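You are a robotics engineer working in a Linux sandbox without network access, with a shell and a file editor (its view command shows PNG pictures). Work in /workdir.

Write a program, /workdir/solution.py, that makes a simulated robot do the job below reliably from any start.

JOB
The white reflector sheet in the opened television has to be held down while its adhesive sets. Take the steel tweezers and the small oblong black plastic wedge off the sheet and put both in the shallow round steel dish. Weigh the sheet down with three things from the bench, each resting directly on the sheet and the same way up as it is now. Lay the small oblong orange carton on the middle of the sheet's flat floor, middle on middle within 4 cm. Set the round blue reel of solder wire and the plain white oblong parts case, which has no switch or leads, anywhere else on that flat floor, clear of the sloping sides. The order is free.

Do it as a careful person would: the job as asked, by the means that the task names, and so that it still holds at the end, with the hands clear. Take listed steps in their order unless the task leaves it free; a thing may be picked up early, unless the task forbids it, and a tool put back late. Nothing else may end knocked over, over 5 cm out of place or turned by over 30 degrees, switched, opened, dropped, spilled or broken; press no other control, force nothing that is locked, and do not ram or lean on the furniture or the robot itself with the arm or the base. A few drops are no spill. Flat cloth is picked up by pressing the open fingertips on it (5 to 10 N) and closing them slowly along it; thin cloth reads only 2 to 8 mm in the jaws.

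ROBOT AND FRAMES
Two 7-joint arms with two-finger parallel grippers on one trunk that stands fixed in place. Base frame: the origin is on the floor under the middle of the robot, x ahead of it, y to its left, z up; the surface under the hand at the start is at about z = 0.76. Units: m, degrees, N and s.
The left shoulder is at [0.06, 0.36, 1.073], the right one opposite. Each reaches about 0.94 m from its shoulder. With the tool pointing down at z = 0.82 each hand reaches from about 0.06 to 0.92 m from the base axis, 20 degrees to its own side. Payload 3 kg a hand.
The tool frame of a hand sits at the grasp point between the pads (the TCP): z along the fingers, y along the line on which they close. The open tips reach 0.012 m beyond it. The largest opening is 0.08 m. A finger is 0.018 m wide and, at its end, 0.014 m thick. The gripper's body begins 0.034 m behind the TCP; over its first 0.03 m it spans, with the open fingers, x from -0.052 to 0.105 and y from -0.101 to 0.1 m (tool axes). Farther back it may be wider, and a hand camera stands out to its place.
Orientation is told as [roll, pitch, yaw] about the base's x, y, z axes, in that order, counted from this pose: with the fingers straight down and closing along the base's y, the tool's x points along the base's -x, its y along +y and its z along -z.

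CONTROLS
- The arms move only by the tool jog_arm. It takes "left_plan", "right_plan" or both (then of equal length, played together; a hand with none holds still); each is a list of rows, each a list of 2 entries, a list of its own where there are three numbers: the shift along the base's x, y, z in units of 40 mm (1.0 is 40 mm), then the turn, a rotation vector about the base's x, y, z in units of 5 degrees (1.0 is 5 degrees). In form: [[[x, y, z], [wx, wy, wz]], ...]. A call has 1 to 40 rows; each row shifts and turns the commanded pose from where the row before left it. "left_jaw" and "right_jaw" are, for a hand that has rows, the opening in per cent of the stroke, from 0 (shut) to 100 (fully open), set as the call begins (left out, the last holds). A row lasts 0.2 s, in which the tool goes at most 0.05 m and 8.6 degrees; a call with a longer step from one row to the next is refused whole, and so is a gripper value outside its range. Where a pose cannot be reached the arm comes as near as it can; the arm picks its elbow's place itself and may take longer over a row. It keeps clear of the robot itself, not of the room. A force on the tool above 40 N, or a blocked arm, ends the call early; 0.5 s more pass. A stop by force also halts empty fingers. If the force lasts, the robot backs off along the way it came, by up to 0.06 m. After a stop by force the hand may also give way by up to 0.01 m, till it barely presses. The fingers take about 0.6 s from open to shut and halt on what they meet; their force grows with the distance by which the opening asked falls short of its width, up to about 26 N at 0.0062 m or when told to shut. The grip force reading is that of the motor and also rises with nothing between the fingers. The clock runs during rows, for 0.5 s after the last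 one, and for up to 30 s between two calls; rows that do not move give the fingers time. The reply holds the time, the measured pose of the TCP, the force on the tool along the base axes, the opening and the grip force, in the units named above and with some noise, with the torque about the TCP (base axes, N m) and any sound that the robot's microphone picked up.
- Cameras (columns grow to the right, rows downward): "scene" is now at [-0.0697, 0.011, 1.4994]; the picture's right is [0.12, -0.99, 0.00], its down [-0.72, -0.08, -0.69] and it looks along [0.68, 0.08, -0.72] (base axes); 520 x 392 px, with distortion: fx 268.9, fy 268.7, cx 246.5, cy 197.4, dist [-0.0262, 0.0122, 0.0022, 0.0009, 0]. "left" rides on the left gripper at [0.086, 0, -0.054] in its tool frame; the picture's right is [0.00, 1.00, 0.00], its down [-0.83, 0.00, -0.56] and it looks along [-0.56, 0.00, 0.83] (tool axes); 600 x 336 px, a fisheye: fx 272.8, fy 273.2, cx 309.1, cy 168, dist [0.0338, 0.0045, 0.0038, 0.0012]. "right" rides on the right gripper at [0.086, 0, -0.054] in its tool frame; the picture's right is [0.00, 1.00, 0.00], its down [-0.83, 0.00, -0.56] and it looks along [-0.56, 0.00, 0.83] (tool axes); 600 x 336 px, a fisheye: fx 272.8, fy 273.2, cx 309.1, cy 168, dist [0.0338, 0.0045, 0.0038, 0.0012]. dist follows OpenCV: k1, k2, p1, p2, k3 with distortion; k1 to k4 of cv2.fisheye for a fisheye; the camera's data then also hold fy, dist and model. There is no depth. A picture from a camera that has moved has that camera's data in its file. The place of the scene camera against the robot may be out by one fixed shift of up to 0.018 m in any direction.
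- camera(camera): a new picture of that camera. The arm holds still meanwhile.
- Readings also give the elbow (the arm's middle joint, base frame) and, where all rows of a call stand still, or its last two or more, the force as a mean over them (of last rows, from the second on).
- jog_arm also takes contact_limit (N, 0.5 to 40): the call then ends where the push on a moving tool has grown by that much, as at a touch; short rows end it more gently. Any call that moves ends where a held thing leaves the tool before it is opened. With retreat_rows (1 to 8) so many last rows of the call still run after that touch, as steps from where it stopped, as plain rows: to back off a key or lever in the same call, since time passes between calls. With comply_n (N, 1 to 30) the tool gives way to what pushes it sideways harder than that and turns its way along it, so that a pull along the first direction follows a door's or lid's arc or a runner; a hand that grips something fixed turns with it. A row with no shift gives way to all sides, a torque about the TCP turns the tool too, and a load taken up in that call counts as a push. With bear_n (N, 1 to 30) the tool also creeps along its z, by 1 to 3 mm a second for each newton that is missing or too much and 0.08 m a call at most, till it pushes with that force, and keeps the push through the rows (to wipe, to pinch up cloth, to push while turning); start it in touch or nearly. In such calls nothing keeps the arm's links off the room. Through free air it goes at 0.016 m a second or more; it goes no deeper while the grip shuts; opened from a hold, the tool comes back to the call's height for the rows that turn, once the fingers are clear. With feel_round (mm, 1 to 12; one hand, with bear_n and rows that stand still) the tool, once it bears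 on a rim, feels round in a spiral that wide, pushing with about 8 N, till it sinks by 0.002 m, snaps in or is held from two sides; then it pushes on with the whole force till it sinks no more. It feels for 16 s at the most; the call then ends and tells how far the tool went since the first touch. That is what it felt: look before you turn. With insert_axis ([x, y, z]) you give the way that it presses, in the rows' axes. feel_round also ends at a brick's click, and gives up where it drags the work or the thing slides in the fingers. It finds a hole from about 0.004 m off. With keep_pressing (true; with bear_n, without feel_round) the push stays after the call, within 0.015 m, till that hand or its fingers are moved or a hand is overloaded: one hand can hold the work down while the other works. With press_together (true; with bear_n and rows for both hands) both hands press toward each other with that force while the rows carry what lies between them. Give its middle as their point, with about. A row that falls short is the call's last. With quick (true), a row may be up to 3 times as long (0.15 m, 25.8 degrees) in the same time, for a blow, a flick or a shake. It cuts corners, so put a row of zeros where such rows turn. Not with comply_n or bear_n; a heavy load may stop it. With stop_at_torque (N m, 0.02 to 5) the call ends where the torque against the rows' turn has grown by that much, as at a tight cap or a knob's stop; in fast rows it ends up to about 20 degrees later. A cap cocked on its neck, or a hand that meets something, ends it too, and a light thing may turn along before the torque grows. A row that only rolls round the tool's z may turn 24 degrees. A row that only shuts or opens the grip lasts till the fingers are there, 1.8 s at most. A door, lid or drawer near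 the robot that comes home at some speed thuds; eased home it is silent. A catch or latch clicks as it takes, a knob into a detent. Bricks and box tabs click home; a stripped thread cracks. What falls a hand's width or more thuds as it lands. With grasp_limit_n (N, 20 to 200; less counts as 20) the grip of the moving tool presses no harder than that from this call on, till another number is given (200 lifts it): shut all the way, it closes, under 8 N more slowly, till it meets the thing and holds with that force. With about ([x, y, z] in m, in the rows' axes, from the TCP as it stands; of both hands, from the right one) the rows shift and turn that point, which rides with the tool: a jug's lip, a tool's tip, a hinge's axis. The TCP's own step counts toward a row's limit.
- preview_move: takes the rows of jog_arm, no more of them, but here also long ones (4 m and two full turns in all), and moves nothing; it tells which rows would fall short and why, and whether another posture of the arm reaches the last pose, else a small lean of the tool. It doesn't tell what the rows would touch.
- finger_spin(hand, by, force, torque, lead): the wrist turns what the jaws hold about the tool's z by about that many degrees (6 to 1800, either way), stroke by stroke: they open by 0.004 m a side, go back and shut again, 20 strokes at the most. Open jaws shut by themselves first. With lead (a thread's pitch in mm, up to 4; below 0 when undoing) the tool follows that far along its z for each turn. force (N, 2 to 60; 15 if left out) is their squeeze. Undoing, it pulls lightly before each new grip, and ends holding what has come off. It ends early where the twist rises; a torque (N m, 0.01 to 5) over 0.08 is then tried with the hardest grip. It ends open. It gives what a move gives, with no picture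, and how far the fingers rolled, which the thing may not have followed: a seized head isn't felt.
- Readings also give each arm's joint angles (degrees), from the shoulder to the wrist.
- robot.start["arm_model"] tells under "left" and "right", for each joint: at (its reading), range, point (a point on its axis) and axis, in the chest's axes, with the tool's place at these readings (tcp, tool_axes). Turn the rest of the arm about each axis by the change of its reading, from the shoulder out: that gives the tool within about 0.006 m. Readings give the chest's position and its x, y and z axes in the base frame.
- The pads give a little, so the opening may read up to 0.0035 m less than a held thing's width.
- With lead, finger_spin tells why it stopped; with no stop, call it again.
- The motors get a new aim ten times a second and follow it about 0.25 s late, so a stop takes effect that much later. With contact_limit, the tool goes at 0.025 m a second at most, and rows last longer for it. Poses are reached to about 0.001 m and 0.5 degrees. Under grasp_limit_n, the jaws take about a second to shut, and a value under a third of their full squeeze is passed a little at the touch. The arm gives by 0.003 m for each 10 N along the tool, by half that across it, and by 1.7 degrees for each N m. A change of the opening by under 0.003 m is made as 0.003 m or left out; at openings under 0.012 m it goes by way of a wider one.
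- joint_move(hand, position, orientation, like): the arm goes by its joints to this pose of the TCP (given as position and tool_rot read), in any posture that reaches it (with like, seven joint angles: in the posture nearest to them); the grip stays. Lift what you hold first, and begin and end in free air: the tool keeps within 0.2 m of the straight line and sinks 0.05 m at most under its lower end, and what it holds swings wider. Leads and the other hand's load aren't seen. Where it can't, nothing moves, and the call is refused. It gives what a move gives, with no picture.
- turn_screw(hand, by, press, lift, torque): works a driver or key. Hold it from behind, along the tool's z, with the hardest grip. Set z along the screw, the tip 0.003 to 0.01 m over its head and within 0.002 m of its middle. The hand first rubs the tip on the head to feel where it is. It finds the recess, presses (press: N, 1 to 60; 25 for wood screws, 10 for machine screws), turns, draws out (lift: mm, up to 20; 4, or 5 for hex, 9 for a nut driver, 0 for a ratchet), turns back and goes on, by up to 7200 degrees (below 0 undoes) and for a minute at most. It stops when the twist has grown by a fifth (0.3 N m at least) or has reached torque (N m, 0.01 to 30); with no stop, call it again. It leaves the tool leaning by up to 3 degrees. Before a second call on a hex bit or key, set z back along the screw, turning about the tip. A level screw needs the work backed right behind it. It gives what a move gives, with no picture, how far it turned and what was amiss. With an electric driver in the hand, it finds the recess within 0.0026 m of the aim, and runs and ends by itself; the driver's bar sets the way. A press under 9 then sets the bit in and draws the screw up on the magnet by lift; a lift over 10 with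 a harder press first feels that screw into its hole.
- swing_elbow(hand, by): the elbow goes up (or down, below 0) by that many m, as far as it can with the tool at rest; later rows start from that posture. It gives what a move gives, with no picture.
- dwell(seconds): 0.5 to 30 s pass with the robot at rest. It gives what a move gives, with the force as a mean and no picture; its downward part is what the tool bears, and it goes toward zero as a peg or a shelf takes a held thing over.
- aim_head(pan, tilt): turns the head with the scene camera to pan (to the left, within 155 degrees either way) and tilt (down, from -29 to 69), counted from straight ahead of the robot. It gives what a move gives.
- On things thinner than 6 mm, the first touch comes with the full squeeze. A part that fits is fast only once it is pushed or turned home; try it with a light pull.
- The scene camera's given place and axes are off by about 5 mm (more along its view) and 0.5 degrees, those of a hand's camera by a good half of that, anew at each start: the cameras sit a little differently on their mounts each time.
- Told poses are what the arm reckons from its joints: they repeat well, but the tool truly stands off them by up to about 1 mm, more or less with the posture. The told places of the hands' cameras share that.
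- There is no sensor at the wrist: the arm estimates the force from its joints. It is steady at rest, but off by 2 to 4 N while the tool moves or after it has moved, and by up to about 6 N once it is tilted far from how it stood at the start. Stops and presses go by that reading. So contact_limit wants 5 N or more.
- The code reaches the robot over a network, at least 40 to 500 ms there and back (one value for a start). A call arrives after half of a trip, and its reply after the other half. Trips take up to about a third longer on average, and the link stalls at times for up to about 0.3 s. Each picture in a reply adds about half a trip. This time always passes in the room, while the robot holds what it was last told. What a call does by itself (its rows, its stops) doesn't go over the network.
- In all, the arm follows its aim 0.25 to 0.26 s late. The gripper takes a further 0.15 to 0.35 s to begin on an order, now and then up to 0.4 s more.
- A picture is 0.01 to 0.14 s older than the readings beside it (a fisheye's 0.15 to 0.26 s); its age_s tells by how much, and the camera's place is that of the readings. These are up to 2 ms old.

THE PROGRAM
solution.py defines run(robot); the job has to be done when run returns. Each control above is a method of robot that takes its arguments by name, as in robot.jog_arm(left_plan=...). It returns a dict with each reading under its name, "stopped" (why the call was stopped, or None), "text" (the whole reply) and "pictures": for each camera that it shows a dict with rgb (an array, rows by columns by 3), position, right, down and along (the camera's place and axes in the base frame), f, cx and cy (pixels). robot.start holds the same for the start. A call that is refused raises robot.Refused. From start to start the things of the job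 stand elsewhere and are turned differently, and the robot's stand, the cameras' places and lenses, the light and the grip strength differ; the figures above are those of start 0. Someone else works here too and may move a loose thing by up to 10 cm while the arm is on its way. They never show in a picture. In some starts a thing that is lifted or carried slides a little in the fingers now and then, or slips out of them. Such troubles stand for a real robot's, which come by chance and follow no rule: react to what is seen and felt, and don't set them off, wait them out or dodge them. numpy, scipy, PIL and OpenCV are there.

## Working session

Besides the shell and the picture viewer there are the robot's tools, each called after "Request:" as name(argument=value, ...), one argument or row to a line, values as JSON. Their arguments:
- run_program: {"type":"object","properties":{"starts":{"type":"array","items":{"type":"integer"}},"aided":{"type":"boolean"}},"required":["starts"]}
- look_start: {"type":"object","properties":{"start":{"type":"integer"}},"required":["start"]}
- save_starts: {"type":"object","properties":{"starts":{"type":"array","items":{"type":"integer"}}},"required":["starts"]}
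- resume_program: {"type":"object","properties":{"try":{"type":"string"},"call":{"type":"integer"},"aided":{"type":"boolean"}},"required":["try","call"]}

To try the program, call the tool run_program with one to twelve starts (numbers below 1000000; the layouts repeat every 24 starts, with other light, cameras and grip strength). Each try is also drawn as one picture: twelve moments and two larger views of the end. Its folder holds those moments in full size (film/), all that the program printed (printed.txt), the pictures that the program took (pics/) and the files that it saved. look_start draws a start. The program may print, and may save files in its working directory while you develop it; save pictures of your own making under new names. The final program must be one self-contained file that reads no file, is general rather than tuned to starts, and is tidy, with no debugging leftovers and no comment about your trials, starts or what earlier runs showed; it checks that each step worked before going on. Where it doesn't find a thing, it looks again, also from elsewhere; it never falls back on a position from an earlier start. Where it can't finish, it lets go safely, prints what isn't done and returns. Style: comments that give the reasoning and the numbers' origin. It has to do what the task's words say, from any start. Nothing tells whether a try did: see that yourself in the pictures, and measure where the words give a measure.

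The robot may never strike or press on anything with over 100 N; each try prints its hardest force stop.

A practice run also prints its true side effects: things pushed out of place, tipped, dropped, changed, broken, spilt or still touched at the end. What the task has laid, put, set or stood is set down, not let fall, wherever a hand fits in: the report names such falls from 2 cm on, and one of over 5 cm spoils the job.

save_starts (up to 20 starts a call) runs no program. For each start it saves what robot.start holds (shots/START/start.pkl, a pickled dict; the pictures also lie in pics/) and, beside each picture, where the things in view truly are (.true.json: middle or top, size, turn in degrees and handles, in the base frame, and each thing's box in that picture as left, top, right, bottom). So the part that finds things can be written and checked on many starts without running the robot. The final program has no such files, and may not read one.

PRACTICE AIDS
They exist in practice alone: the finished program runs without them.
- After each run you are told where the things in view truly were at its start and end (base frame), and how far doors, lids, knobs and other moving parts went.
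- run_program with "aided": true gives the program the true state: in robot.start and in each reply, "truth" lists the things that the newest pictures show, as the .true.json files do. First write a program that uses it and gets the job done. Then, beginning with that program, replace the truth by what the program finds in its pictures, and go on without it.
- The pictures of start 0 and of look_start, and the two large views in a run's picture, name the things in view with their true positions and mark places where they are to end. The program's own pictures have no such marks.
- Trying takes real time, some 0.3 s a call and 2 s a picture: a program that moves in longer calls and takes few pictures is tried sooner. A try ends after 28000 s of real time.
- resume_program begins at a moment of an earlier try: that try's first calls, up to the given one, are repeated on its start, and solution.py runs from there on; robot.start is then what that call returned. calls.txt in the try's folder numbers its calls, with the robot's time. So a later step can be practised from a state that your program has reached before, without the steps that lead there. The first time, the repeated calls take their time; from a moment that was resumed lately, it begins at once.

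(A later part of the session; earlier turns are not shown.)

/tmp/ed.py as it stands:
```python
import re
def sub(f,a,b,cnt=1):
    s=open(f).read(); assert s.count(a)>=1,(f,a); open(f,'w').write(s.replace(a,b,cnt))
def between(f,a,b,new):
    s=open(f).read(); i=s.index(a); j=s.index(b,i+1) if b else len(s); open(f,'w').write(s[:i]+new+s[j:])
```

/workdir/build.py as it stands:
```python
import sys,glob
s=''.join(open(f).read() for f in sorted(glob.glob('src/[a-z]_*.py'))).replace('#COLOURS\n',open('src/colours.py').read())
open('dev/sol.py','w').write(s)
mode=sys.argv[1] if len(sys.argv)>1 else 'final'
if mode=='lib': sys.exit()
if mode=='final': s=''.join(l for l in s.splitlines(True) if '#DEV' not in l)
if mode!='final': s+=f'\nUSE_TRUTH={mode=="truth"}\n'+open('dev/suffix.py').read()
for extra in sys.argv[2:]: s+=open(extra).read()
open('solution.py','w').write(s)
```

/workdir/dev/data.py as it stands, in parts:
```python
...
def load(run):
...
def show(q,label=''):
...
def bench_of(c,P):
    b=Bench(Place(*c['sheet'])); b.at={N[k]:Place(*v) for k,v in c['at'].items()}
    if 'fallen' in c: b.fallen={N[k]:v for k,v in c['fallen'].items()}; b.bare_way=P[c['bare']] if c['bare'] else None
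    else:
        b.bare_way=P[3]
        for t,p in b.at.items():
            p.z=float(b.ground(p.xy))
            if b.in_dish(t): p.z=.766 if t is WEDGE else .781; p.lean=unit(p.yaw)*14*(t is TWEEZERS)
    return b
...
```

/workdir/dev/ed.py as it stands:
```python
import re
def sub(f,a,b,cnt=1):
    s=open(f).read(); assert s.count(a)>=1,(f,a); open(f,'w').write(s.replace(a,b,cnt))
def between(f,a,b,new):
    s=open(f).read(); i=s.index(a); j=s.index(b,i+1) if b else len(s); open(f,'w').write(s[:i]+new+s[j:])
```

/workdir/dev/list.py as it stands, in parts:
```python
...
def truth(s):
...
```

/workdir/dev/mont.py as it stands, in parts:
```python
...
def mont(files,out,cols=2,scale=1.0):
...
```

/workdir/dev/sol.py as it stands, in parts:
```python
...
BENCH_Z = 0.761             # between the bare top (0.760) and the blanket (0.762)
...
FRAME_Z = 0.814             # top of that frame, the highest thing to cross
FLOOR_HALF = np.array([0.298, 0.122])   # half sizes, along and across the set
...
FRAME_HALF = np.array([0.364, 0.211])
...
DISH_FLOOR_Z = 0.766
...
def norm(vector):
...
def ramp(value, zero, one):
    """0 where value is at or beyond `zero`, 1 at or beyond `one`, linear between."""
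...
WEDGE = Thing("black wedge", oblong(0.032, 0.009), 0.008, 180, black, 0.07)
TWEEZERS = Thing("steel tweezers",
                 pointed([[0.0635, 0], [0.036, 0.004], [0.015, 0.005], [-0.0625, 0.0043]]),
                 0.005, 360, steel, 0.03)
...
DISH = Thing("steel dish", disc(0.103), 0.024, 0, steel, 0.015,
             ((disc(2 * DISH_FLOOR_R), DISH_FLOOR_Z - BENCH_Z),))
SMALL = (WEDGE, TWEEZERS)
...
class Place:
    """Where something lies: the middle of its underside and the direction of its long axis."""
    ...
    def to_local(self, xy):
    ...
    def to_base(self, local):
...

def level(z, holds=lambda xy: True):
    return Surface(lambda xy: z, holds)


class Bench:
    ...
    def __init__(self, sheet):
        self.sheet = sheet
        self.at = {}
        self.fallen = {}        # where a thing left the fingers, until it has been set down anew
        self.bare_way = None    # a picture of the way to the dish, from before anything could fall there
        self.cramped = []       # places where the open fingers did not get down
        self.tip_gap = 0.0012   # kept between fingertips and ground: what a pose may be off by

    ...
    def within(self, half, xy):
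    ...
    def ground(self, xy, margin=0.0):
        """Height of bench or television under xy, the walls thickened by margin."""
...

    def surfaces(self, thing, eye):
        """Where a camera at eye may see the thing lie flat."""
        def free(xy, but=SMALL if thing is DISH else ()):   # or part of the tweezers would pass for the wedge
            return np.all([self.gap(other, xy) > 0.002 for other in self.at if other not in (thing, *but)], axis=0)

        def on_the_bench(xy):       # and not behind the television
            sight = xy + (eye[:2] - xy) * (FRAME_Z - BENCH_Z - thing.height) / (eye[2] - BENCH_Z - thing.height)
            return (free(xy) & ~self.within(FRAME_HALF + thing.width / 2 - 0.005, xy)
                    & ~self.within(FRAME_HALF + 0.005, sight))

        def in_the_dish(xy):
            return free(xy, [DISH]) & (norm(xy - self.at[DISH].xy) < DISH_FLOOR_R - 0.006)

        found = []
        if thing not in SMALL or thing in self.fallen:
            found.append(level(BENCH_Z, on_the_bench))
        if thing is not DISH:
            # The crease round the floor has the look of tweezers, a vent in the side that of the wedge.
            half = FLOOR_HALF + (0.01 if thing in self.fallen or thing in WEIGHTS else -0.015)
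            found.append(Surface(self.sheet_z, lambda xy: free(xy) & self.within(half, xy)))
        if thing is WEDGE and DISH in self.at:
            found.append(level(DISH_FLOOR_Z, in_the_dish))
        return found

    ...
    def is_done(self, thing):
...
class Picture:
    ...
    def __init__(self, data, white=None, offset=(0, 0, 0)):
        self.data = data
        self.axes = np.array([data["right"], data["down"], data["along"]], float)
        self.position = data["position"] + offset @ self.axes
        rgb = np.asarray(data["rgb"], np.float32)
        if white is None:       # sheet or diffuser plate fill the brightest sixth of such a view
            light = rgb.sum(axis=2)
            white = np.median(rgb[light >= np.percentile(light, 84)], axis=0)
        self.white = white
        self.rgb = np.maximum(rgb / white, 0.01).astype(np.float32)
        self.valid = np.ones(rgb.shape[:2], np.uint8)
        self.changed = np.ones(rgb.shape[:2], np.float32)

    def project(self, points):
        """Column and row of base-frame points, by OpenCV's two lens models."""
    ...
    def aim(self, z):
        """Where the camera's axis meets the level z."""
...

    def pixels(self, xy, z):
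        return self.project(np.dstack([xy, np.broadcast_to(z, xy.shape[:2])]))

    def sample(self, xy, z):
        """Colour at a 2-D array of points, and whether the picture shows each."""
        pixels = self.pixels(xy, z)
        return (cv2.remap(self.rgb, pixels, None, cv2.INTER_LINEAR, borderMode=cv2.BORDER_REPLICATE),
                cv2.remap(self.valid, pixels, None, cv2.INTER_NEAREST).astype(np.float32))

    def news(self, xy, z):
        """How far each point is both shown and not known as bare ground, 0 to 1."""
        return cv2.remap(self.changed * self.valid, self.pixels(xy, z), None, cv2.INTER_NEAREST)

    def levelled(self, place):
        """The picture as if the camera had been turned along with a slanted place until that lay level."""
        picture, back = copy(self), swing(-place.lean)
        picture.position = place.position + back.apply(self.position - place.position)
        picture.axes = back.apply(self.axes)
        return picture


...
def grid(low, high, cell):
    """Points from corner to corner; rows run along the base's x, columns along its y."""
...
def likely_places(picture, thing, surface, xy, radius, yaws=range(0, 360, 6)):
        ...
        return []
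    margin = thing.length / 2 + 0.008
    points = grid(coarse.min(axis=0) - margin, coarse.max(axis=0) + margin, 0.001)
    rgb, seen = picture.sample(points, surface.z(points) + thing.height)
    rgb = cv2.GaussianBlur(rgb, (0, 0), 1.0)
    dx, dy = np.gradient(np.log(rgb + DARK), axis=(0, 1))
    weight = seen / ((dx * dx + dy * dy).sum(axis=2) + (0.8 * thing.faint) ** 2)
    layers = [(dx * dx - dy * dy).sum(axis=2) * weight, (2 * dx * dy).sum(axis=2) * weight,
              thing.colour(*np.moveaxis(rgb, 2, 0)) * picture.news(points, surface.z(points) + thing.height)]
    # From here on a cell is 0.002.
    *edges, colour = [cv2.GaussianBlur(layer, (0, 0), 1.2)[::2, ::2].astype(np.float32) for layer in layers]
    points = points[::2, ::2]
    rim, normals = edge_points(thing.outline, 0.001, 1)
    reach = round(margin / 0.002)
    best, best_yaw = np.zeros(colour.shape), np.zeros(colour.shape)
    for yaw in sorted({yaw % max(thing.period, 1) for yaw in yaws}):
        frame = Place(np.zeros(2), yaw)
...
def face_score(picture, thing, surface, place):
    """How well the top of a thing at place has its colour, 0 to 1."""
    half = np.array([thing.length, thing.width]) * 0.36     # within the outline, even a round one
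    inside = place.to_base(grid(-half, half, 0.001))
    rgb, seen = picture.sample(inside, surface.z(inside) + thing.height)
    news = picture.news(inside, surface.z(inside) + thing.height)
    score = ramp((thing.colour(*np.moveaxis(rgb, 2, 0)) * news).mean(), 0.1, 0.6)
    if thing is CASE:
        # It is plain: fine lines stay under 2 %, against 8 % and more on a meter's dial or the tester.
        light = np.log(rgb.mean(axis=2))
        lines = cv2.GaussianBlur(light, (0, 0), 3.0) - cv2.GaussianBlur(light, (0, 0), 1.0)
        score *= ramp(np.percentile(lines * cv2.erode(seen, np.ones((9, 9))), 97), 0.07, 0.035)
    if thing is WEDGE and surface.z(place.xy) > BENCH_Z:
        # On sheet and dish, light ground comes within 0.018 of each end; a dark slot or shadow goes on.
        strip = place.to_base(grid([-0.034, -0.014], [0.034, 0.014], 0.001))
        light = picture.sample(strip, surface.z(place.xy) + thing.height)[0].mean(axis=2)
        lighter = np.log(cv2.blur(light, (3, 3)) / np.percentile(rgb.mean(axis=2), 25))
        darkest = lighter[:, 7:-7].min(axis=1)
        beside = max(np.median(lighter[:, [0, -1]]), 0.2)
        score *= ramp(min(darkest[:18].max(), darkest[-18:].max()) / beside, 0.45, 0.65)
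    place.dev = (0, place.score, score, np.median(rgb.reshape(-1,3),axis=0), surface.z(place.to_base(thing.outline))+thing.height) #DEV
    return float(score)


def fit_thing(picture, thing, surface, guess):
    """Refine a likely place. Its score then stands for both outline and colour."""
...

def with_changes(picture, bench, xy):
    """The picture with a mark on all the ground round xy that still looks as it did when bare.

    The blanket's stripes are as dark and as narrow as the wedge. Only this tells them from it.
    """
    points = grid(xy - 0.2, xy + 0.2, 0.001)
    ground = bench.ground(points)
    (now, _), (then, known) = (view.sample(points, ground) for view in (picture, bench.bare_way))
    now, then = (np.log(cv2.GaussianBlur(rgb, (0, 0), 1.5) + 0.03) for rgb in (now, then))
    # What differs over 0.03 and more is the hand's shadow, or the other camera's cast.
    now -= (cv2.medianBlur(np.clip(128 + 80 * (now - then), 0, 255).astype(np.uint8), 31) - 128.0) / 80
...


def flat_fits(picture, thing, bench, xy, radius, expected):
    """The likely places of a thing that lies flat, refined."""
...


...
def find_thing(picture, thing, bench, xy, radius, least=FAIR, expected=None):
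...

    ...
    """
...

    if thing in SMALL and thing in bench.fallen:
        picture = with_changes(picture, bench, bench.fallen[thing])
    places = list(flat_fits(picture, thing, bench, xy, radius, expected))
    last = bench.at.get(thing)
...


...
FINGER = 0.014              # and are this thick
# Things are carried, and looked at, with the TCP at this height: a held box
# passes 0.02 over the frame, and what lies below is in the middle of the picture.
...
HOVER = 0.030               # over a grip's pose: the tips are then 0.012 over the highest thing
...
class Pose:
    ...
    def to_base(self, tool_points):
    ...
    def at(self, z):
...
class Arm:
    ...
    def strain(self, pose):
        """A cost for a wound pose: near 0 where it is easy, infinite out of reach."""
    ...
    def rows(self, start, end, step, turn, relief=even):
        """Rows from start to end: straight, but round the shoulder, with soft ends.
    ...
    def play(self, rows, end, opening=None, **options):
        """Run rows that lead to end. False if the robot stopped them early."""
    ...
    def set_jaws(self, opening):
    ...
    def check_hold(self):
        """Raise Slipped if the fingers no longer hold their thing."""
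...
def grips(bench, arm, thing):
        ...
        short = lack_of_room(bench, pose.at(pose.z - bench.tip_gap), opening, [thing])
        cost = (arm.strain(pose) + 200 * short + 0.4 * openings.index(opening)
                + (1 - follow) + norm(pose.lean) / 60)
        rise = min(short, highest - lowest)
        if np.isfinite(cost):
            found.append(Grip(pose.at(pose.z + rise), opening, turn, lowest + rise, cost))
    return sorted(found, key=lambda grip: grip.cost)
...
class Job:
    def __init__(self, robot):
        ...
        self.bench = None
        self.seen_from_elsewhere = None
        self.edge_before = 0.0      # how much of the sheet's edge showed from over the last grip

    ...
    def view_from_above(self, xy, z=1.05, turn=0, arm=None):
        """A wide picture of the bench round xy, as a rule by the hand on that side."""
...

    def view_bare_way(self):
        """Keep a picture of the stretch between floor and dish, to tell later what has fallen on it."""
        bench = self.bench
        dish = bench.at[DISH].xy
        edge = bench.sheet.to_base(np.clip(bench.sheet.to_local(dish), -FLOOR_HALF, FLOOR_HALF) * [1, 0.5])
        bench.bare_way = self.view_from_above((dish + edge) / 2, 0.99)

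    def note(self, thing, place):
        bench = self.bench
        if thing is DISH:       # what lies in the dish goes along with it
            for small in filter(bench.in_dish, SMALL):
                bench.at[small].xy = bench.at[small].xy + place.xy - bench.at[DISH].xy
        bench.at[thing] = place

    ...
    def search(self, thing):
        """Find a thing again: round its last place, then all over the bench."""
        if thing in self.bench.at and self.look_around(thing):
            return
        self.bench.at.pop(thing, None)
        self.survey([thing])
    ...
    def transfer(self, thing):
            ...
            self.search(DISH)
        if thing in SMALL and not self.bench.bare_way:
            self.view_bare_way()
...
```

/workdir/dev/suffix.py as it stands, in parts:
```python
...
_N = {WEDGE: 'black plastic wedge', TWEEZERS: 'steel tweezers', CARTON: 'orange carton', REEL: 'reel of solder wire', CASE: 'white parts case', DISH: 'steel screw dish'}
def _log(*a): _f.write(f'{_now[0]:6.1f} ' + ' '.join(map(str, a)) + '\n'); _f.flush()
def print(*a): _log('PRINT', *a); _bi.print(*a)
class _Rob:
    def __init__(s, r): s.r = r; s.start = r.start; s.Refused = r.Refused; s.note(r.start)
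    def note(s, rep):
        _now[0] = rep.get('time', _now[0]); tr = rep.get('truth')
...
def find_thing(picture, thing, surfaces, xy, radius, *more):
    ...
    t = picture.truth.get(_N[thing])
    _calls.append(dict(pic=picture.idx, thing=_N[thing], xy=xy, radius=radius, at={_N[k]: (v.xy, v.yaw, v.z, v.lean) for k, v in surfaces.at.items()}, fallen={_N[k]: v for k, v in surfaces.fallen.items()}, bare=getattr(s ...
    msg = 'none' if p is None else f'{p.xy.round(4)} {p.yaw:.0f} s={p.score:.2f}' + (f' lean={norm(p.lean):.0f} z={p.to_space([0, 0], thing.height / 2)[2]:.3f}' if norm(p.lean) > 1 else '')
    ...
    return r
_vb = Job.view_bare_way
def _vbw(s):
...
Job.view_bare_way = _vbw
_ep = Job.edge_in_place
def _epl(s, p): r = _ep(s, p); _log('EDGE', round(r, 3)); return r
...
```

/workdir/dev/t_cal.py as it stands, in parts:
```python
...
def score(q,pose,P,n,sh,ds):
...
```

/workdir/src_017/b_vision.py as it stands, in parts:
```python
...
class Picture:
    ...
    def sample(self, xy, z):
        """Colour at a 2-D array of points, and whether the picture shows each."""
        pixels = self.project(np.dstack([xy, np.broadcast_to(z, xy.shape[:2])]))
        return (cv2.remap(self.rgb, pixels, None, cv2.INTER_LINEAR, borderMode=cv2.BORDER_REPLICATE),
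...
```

View /tmp/m.png

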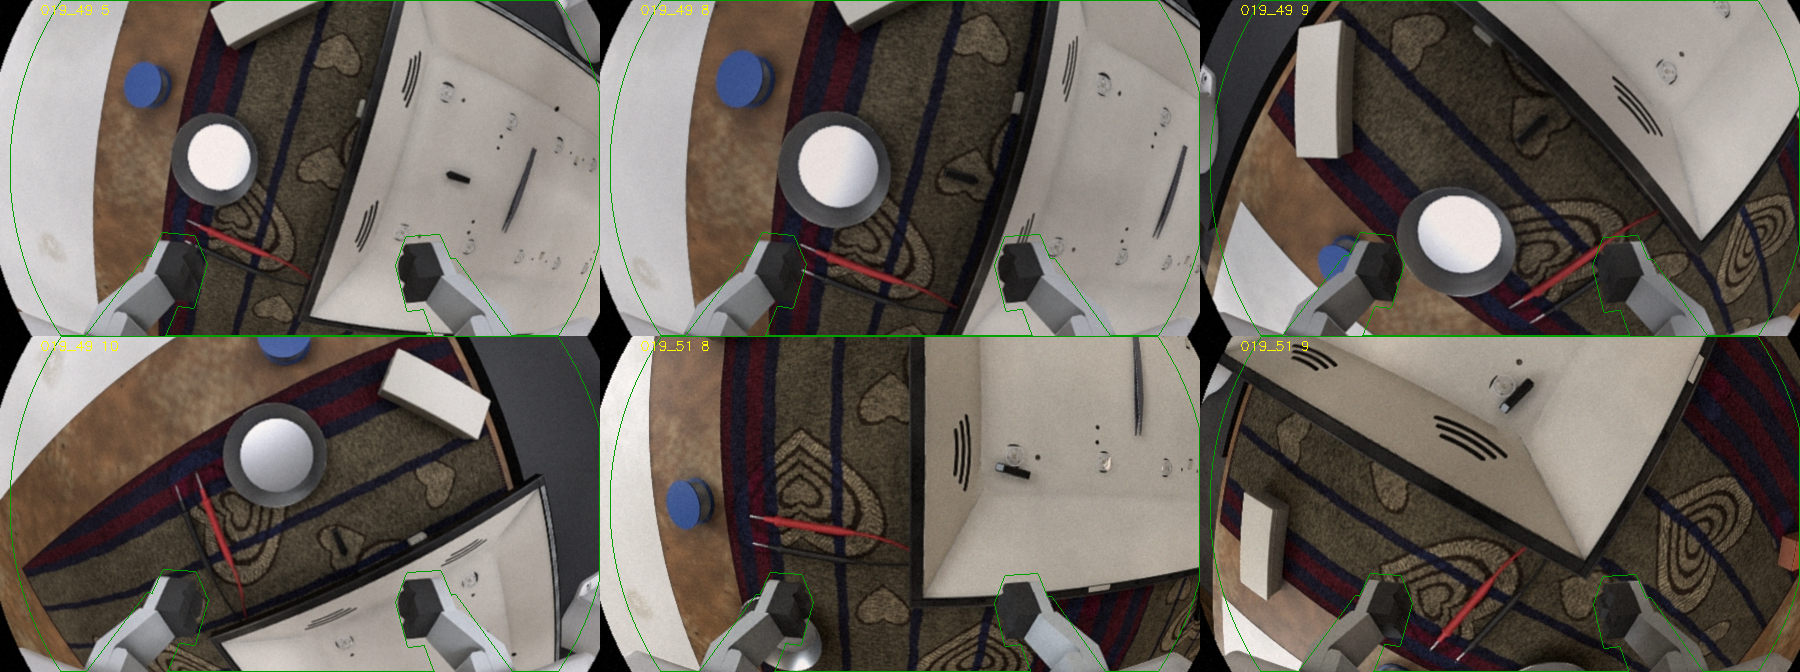

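```bash
cd /workdir && python3 build.py log && cat > dev/v_change.py <<'EOF'
from data import *
from mont import mont
ims=[]
for a in sys.argv[1:]:
    r,idx=a.split(':'); P,C=load('runs/'+r.replace('_','_start'))
    for c in C:
        if 'wedge' in c['thing'] and c['pic'] in map(int,idx.split(',')):
            q=P[c['pic']]; b=bench_of(c,P); b.fallen.setdefault(WEDGE,c['xy']); m=with_changes(q,b,b.fallen[WEDGE]); im=show(q,a[:6]+' %d'%c['pic'])
            im[...,1]=np.maximum(im[...,1],(m.changed*200).astype('u1')); ims.append(im)
            t=q.truth[c['thing']]; s=level(BENCH_Z); p=fit_thing(q,WEDGE,s,Place(np.array(t['centre'][:2]),t['yaw'])); p2=fit_thing(m,WEDGE,s,Place(np.array(t['centre'][:2]),t['yaw']))
            print(a[:6],c['pic'],'outline %.2f face %.2f with change %.2f'%(p.dev[1],p.dev[2],p2.dev[2]),'fallen off',(b.fallen[WEDGE]-t['centre'][:2]).round(3))
mont(ims,'/tmp/m.png',3,0.9)
EOF
python3 dev/v_change.py 019_49:8,9,10,12,19,22 019_50:8 017_63:8,9
```

```text
019_49 8 outline 0.38 face 1.00 with change 1.00 fallen off [ 0.017 -0.051]
019_49 9 outline 0.28 face 1.00 with change 1.00 fallen off [ 0.017 -0.051]
019_49 10 outline 0.45 face 1.00 with change 1.00 fallen off [ 0.017 -0.051]
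019_49 12 outline 0.23 face 1.00 with change 1.00 fallen off [ 0.017 -0.051]
019_49 19 outline 0.27 face 1.00 with change 1.00 fallen off [ 0.017 -0.051]
019_49 22 outline 0.07 face 1.00 with change 0.68 fallen off [ 0.017 -0.051]
019_50 8 outline 0.44 face 1.00 with change 1.00 fallen off [-0.032 -0.075]
017_63 8 outline 0.40 face 1.00 with change 1.00 fallen off [ 0.007 -0.112]
017_63 9 outline 0.34 face 1.00 with change 1.00 fallen off [ 0.007 -0.112]
```

View /tmp/m.png

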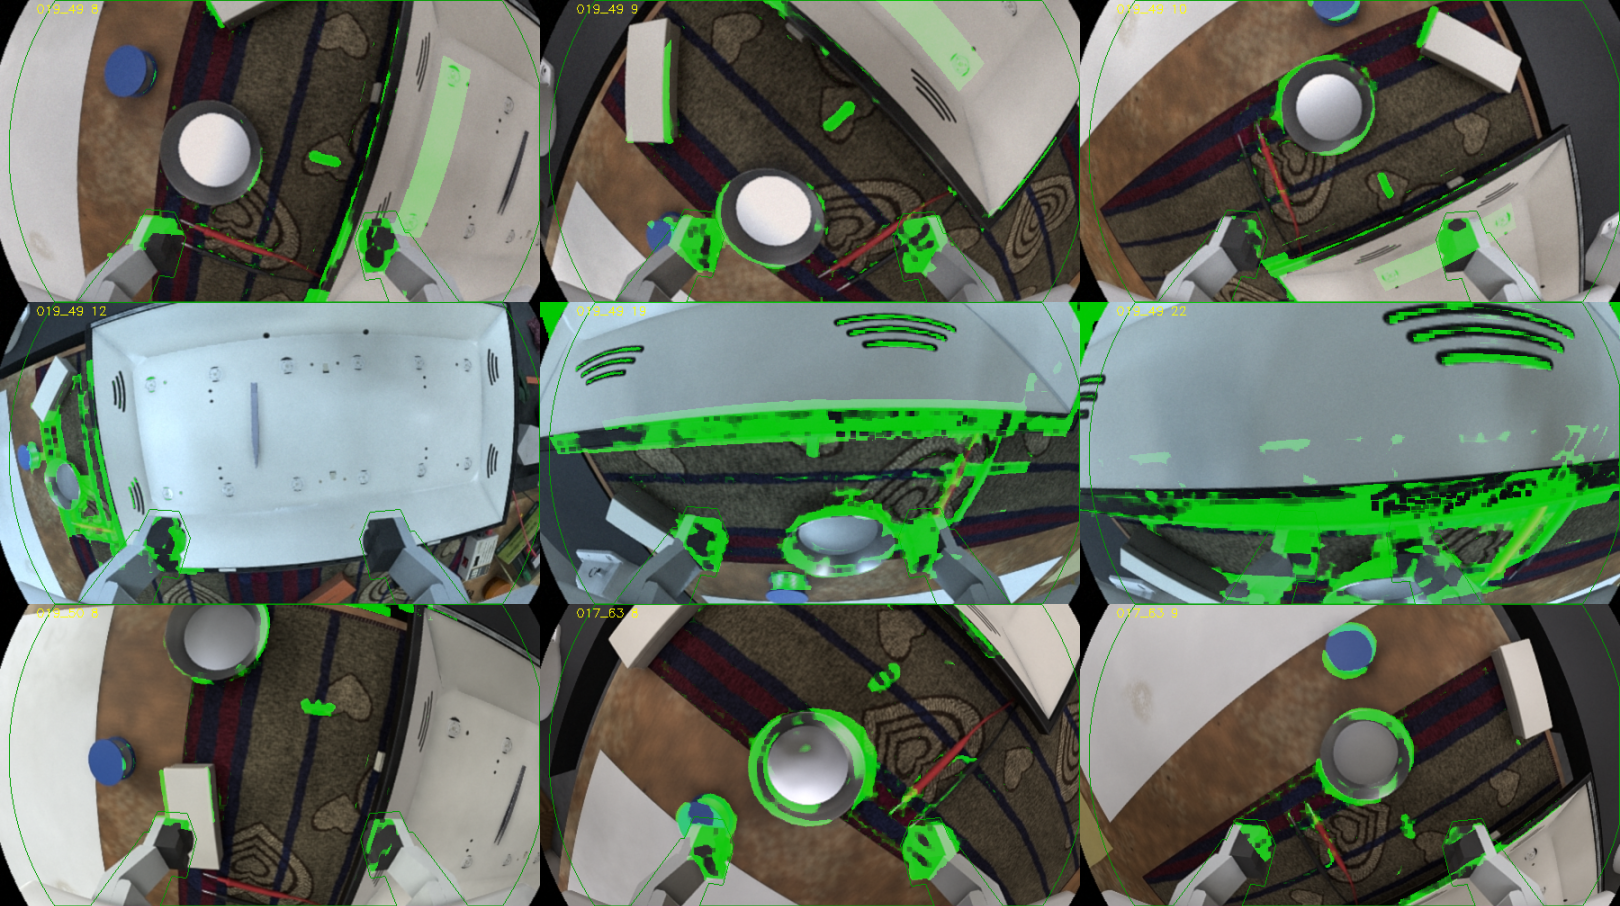

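```bash
cd /workdir && cp -r src src_020 && cat > /tmp/e.py <<'EOF'
import sys; sys.path.insert(0,'dev')
from ed import *
M,V,A,P,J=('src/%s.py'%n for n in ('a_model','b_vision','c_arm','d_plan','e_job'))
sub(M,'''        self.fallen = {}        # where a thing left the fingers, until it has been set down anew
        self.bare_way = None    # a picture of the way to the dish, from before anything could fall there
''','''        self.fallen = {}        # where a thing left the fingers, until it has been set down anew
        self.changed = anywhere     # where the ground looks different since a small thing fell
''')
sub(M,'''def level(z, holds=lambda xy: True):''','''def anywhere(xy):
    return True


def level(z, holds=anywhere):''')
between(M,'        def on_the_bench(xy)','        def in_the_dish','''        def on_the_bench(xy):
            return (free(xy) & ~self.within(FRAME_HALF + thing.width / 2 - 0.005, xy)
                    & ~self.frame_hides(thing, xy, eye))

''')
sub(M,'''    def surfaces(self''','''    def frame_hides(self, thing, xy, eye):
        """Whether the television stands between a camera at eye and the thing on the bench at xy."""
        top = BENCH_Z + thing.height
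        return self.within(FRAME_HALF + 0.005, xy + (eye[:2] - xy) * (FRAME_Z - top) / (eye[2] - top))

    def surfaces(self''')
sub(V,'''        self.changed = np.ones(rgb.shape[:2], np.float32)
''','''        self.plausible = anywhere       # how far what it shows at xy may be the thing looked for
''')
between(V,'    def pixels(self','    def sample','')
sub(V,'pixels = self.pixels(xy, z)','pixels = self.project(np.dstack([xy, np.broadcast_to(z, xy.shape[:2])]))')
between(V,'    def news(self','    def levelled','')
sub(V,'picture.news(points, surface.z(points) + thing.height)]','seen * picture.plausible(points)]')
sub(V,'''    news = picture.news(inside, surface.z(inside) + thing.height)
''','')
sub(V,'* news).mean()','* seen * picture.plausible(inside)).mean()')
sub(V,'''0.45, 0.65)
    place.dev''','''0.45, 0.65)
    elif thing is WEDGE:
        score *= 1.5    # on the dark blanket, its outline scores only two thirds as much
    place.dev''')
sub(V,'has its colour, 0 to 1."""','has its colour, as a factor for its outline\'s score."""')
between(V,'def with_changes','def flat_fits','''def ground_changes(bench, before, after, unseen):
    """A function of xy: how far the ground differs there between two pictures from one pose, 0 to 1.

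    The blanket's stripes are as dark and as narrow as the wedge. Only this tells them from it.
    Ground that the pictures do not show gets the value unseen.
    """
    corner = before.aim(BENCH_Z) - 0.3
    points = grid(corner, corner + 0.6, 0.001)
    (now, _), (then, seen) = (view.sample(points, bench.ground(points)) for view in (after, before))
    now, then = (np.log(cv2.GaussianBlur(rgb, (0, 0), 1.5) + 0.03) for rgb in (now, then))
    # What differs over a width of 0.03 and more is a shadow.
    now -= (cv2.medianBlur(np.clip(128 + 80 * (now - then), 0, 255).astype(np.uint8), 31) - 128.0) / 80
    # The two pictures may lie 0.001 apart. Brightness counts for less than hue, as it goes with the light.
    steps = (now - np.roll(then, shift, (0, 1)) for shift in product((-1, 0, 1), repeat=2))
    change = np.min([norm(step - 0.7 * step.mean(axis=2, keepdims=True)) for step in steps], axis=0)
    change = np.where(seen, ramp(change, 0.04, 0.10), unseen).astype(np.float32)    # grain alone makes 0.03

    def changed(xy):
        cells = ((xy - corner) / 0.001)[..., ::-1].astype(np.float32)
        # All the floor counts, as a thing may fall back to where it lay.
        return np.maximum(cv2.remap(change, cells, None, cv2.INTER_NEAREST, borderValue=unseen),
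                          bench.within(FLOOR_HALF - 0.015, xy))

    return changed


''')
sub(V,'''        picture = with_changes(picture, bench, bench.fallen[thing])
''','''        picture = copy(picture)
        picture.plausible = bench.changed
''')
sub(A,'''# Things are carried, and looked at,''','''CAMERA = (0.086, 0, -0.054)                 # in the tool frame
# Things are carried, and looked at,''')
sub(P,'''        cost = (arm.strain(pose) + 200 * short + 0.4 * openings.index(opening)
                + (1 - follow) + norm(pose.lean) / 60)
''','''        cost = (arm.strain(pose) + 200 * short + 0.4 * openings.index(opening)
                + (1 - follow) + norm(pose.lean) / 60)
        if place.z < DISH_FLOOR_Z and bench.frame_hides(thing, place.xy, pose.at(pose.z + HOVER).to_base(CAMERA)):
            cost += 1.5     # the last look would not show it
''')
between(J,'    def view_bare_way','    def note(','''    def view_bare_way(self):
        """Keep a picture of the stretch between floor and dish, to tell later what has fallen on it."""
        sheet, dish = self.bench.sheet, self.bench.at[DISH].xy
        middle = (dish + sheet.to_base(np.clip(sheet.to_local(dish), -FLOOR_HALF, FLOOR_HALF) * [1, 0.5])) / 2
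        self.bare_way = middle, self.view_from_above(middle, 0.99)

    def view_way_again(self, thing):
        """Note what has changed on that stretch. The tweezers are bright enough to be told beyond it too."""
        middle, before = self.bare_way
        after = self.view_from_above(middle, 0.99)
        self.bench.changed = ground_changes(self.bench, before, after, float(thing is TWEEZERS))

''')
sub(J,'''        self.seen_from_elsewhere = None
        self.edge''','''        self.bare_way = None
        self.seen_from_elsewhere = None
        self.edge''')
sub(J,'not self.bench.bare_way','not self.bare_way')
sub(J,'''then all over the bench."""
''','''then all over the bench."""
        if thing in SMALL and thing in self.bench.fallen:
            self.view_way_again(thing)
''')
S='dev/suffix.py'
sub(S,"bare=getattr(surfaces.bare_way, 'idx', None)","bare=tuple(_pair)")
between(S,'_vb = Job','_ep = Job','''_pair = []; _gc = ground_changes
def ground_changes(bench, a, b, unseen):
    for picture in (a, b):
        if not hasattr(picture, 'idx'):
            picture.idx = len(_pics); picture.truth = dict(_T); _pics.append(dict(data=picture.data, white=picture.white, valid=picture.valid, truth=dict(_T), offset=picture.axes @ (picture.position - picture.data['position']), side='', time=_now[0]))
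    _pair[:] = a.idx, b.idx, unseen; return _gc(bench, a, b, unseen)
''')
sub('dev/data.py',"; b.bare_way=P[c['bare']] if c['bare'] else None","; b.changed=ground_changes(b,P[c['bare'][0]],P[c['bare'][1]],c['bare'][2]) if isinstance(c['bare'],tuple) and c['bare'] else anywhere")
X='dev/x_drop.py'
open(X,'w').write('''
# stress (practice only): open the jaws once per thing at a random point of its way
_rng = np.random.default_rng(int(_tm.time() * 1000) % 100000); _dropped = set(); _mv = Arm.move
def _move(s, pose, *a, **k):
    if s.held and 'relief' in k and s.held not in _dropped and s.held in DROP:
        th = s.held; _dropped.add(th); rows = s.rows(s.pose, pose, .028, 6., k['relief']); n = int(len(rows) * _rng.uniform(*SPAN))
        if n: s.play(rows[:n], s.pose)
        s.play(rows[n:n + 4], s.pose, min(th.width + .012, .08)); s.set_jaws(0.); _log('DROPPED', th.name, n, len(rows), s.pose.xy.round(3)); s.check_hold()
    _mv(s, pose, *a, **k)
Arm.move = _move
DROP = SMALL; SPAN = (.2, .75)
_settle = Job.settle
def _st(s, th):
    if th not in DROP or th in _dropped: return
    t0 = _now[0]; _settle(s, th); t = _T.get(_N[th]); _log('SETTLED', th.name, s.bench.is_done(th), round(_now[0] - t0), t['centre'], t['tilt'])
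Job.settle = _st
Job.inspect = lambda s: None
''')
EOF
python3 /tmp/e.py && python3 build.py log dev/x_drop.py && python3 - <<'EOF'
import sys,time; sys.path.insert(0,'dev')
from data import *
for r in ('49','50'):
    P,C=load('runs/019_start'+r)
    for c in C:
        if 'wedge' in c['thing'] and c['fallen']:
            b=bench_of(c,P); t0=time.time(); b.changed=ground_changes(b,P[5],P[8],0.); q=P[c['pic']]; t=q.truth[c['thing']]
            p=find_thing(q,WEDGE,b,c['xy'],c['radius']); print(r,c['pic'],p and (round(p.score,2),((p.xy-t['centre'][:2])*1000).round()),'%.1f'%(time.time()-t0))
EOF
```

```text
49 8 (0.57, array([-1.,  1.])) 3.5
49 9 (0.43, array([ 2., -4.])) 3.3
49 10 (0.68, array([192.,  34.])) 1.0
49 11 (0.58, array([-1.,  1.])) 3.1
49 12 (0.85, array([229., 114.])) 1.6
49 13 (1.0, array([187.,  39.])) 1.1
49 14 (0.93, array([-0., -4.])) 1.4
49 15 (0.82, array([232., -51.])) 1.1
49 16 (0.56, array([226., -47.])) 2.5
49 17 (0.82, array([228., -46.])) 1.0
49 18 (0.94, array([224., 112.])) 1.0
49 19 None 3.1
49 20 (0.64, array([-0., -4.])) 3.2
49 21 (0.5, array([ -1., -15.])) 3.1
49 22 None 2.7
50 8 (0.66, array([2., 1.])) 0.6
50 9 (0.89, array([-88., -66.])) 0.7
50 10 (0.74, array([-1.,  4.])) 0.6
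50 11 (0.75, array([-0.,  5.])) 0.6
```

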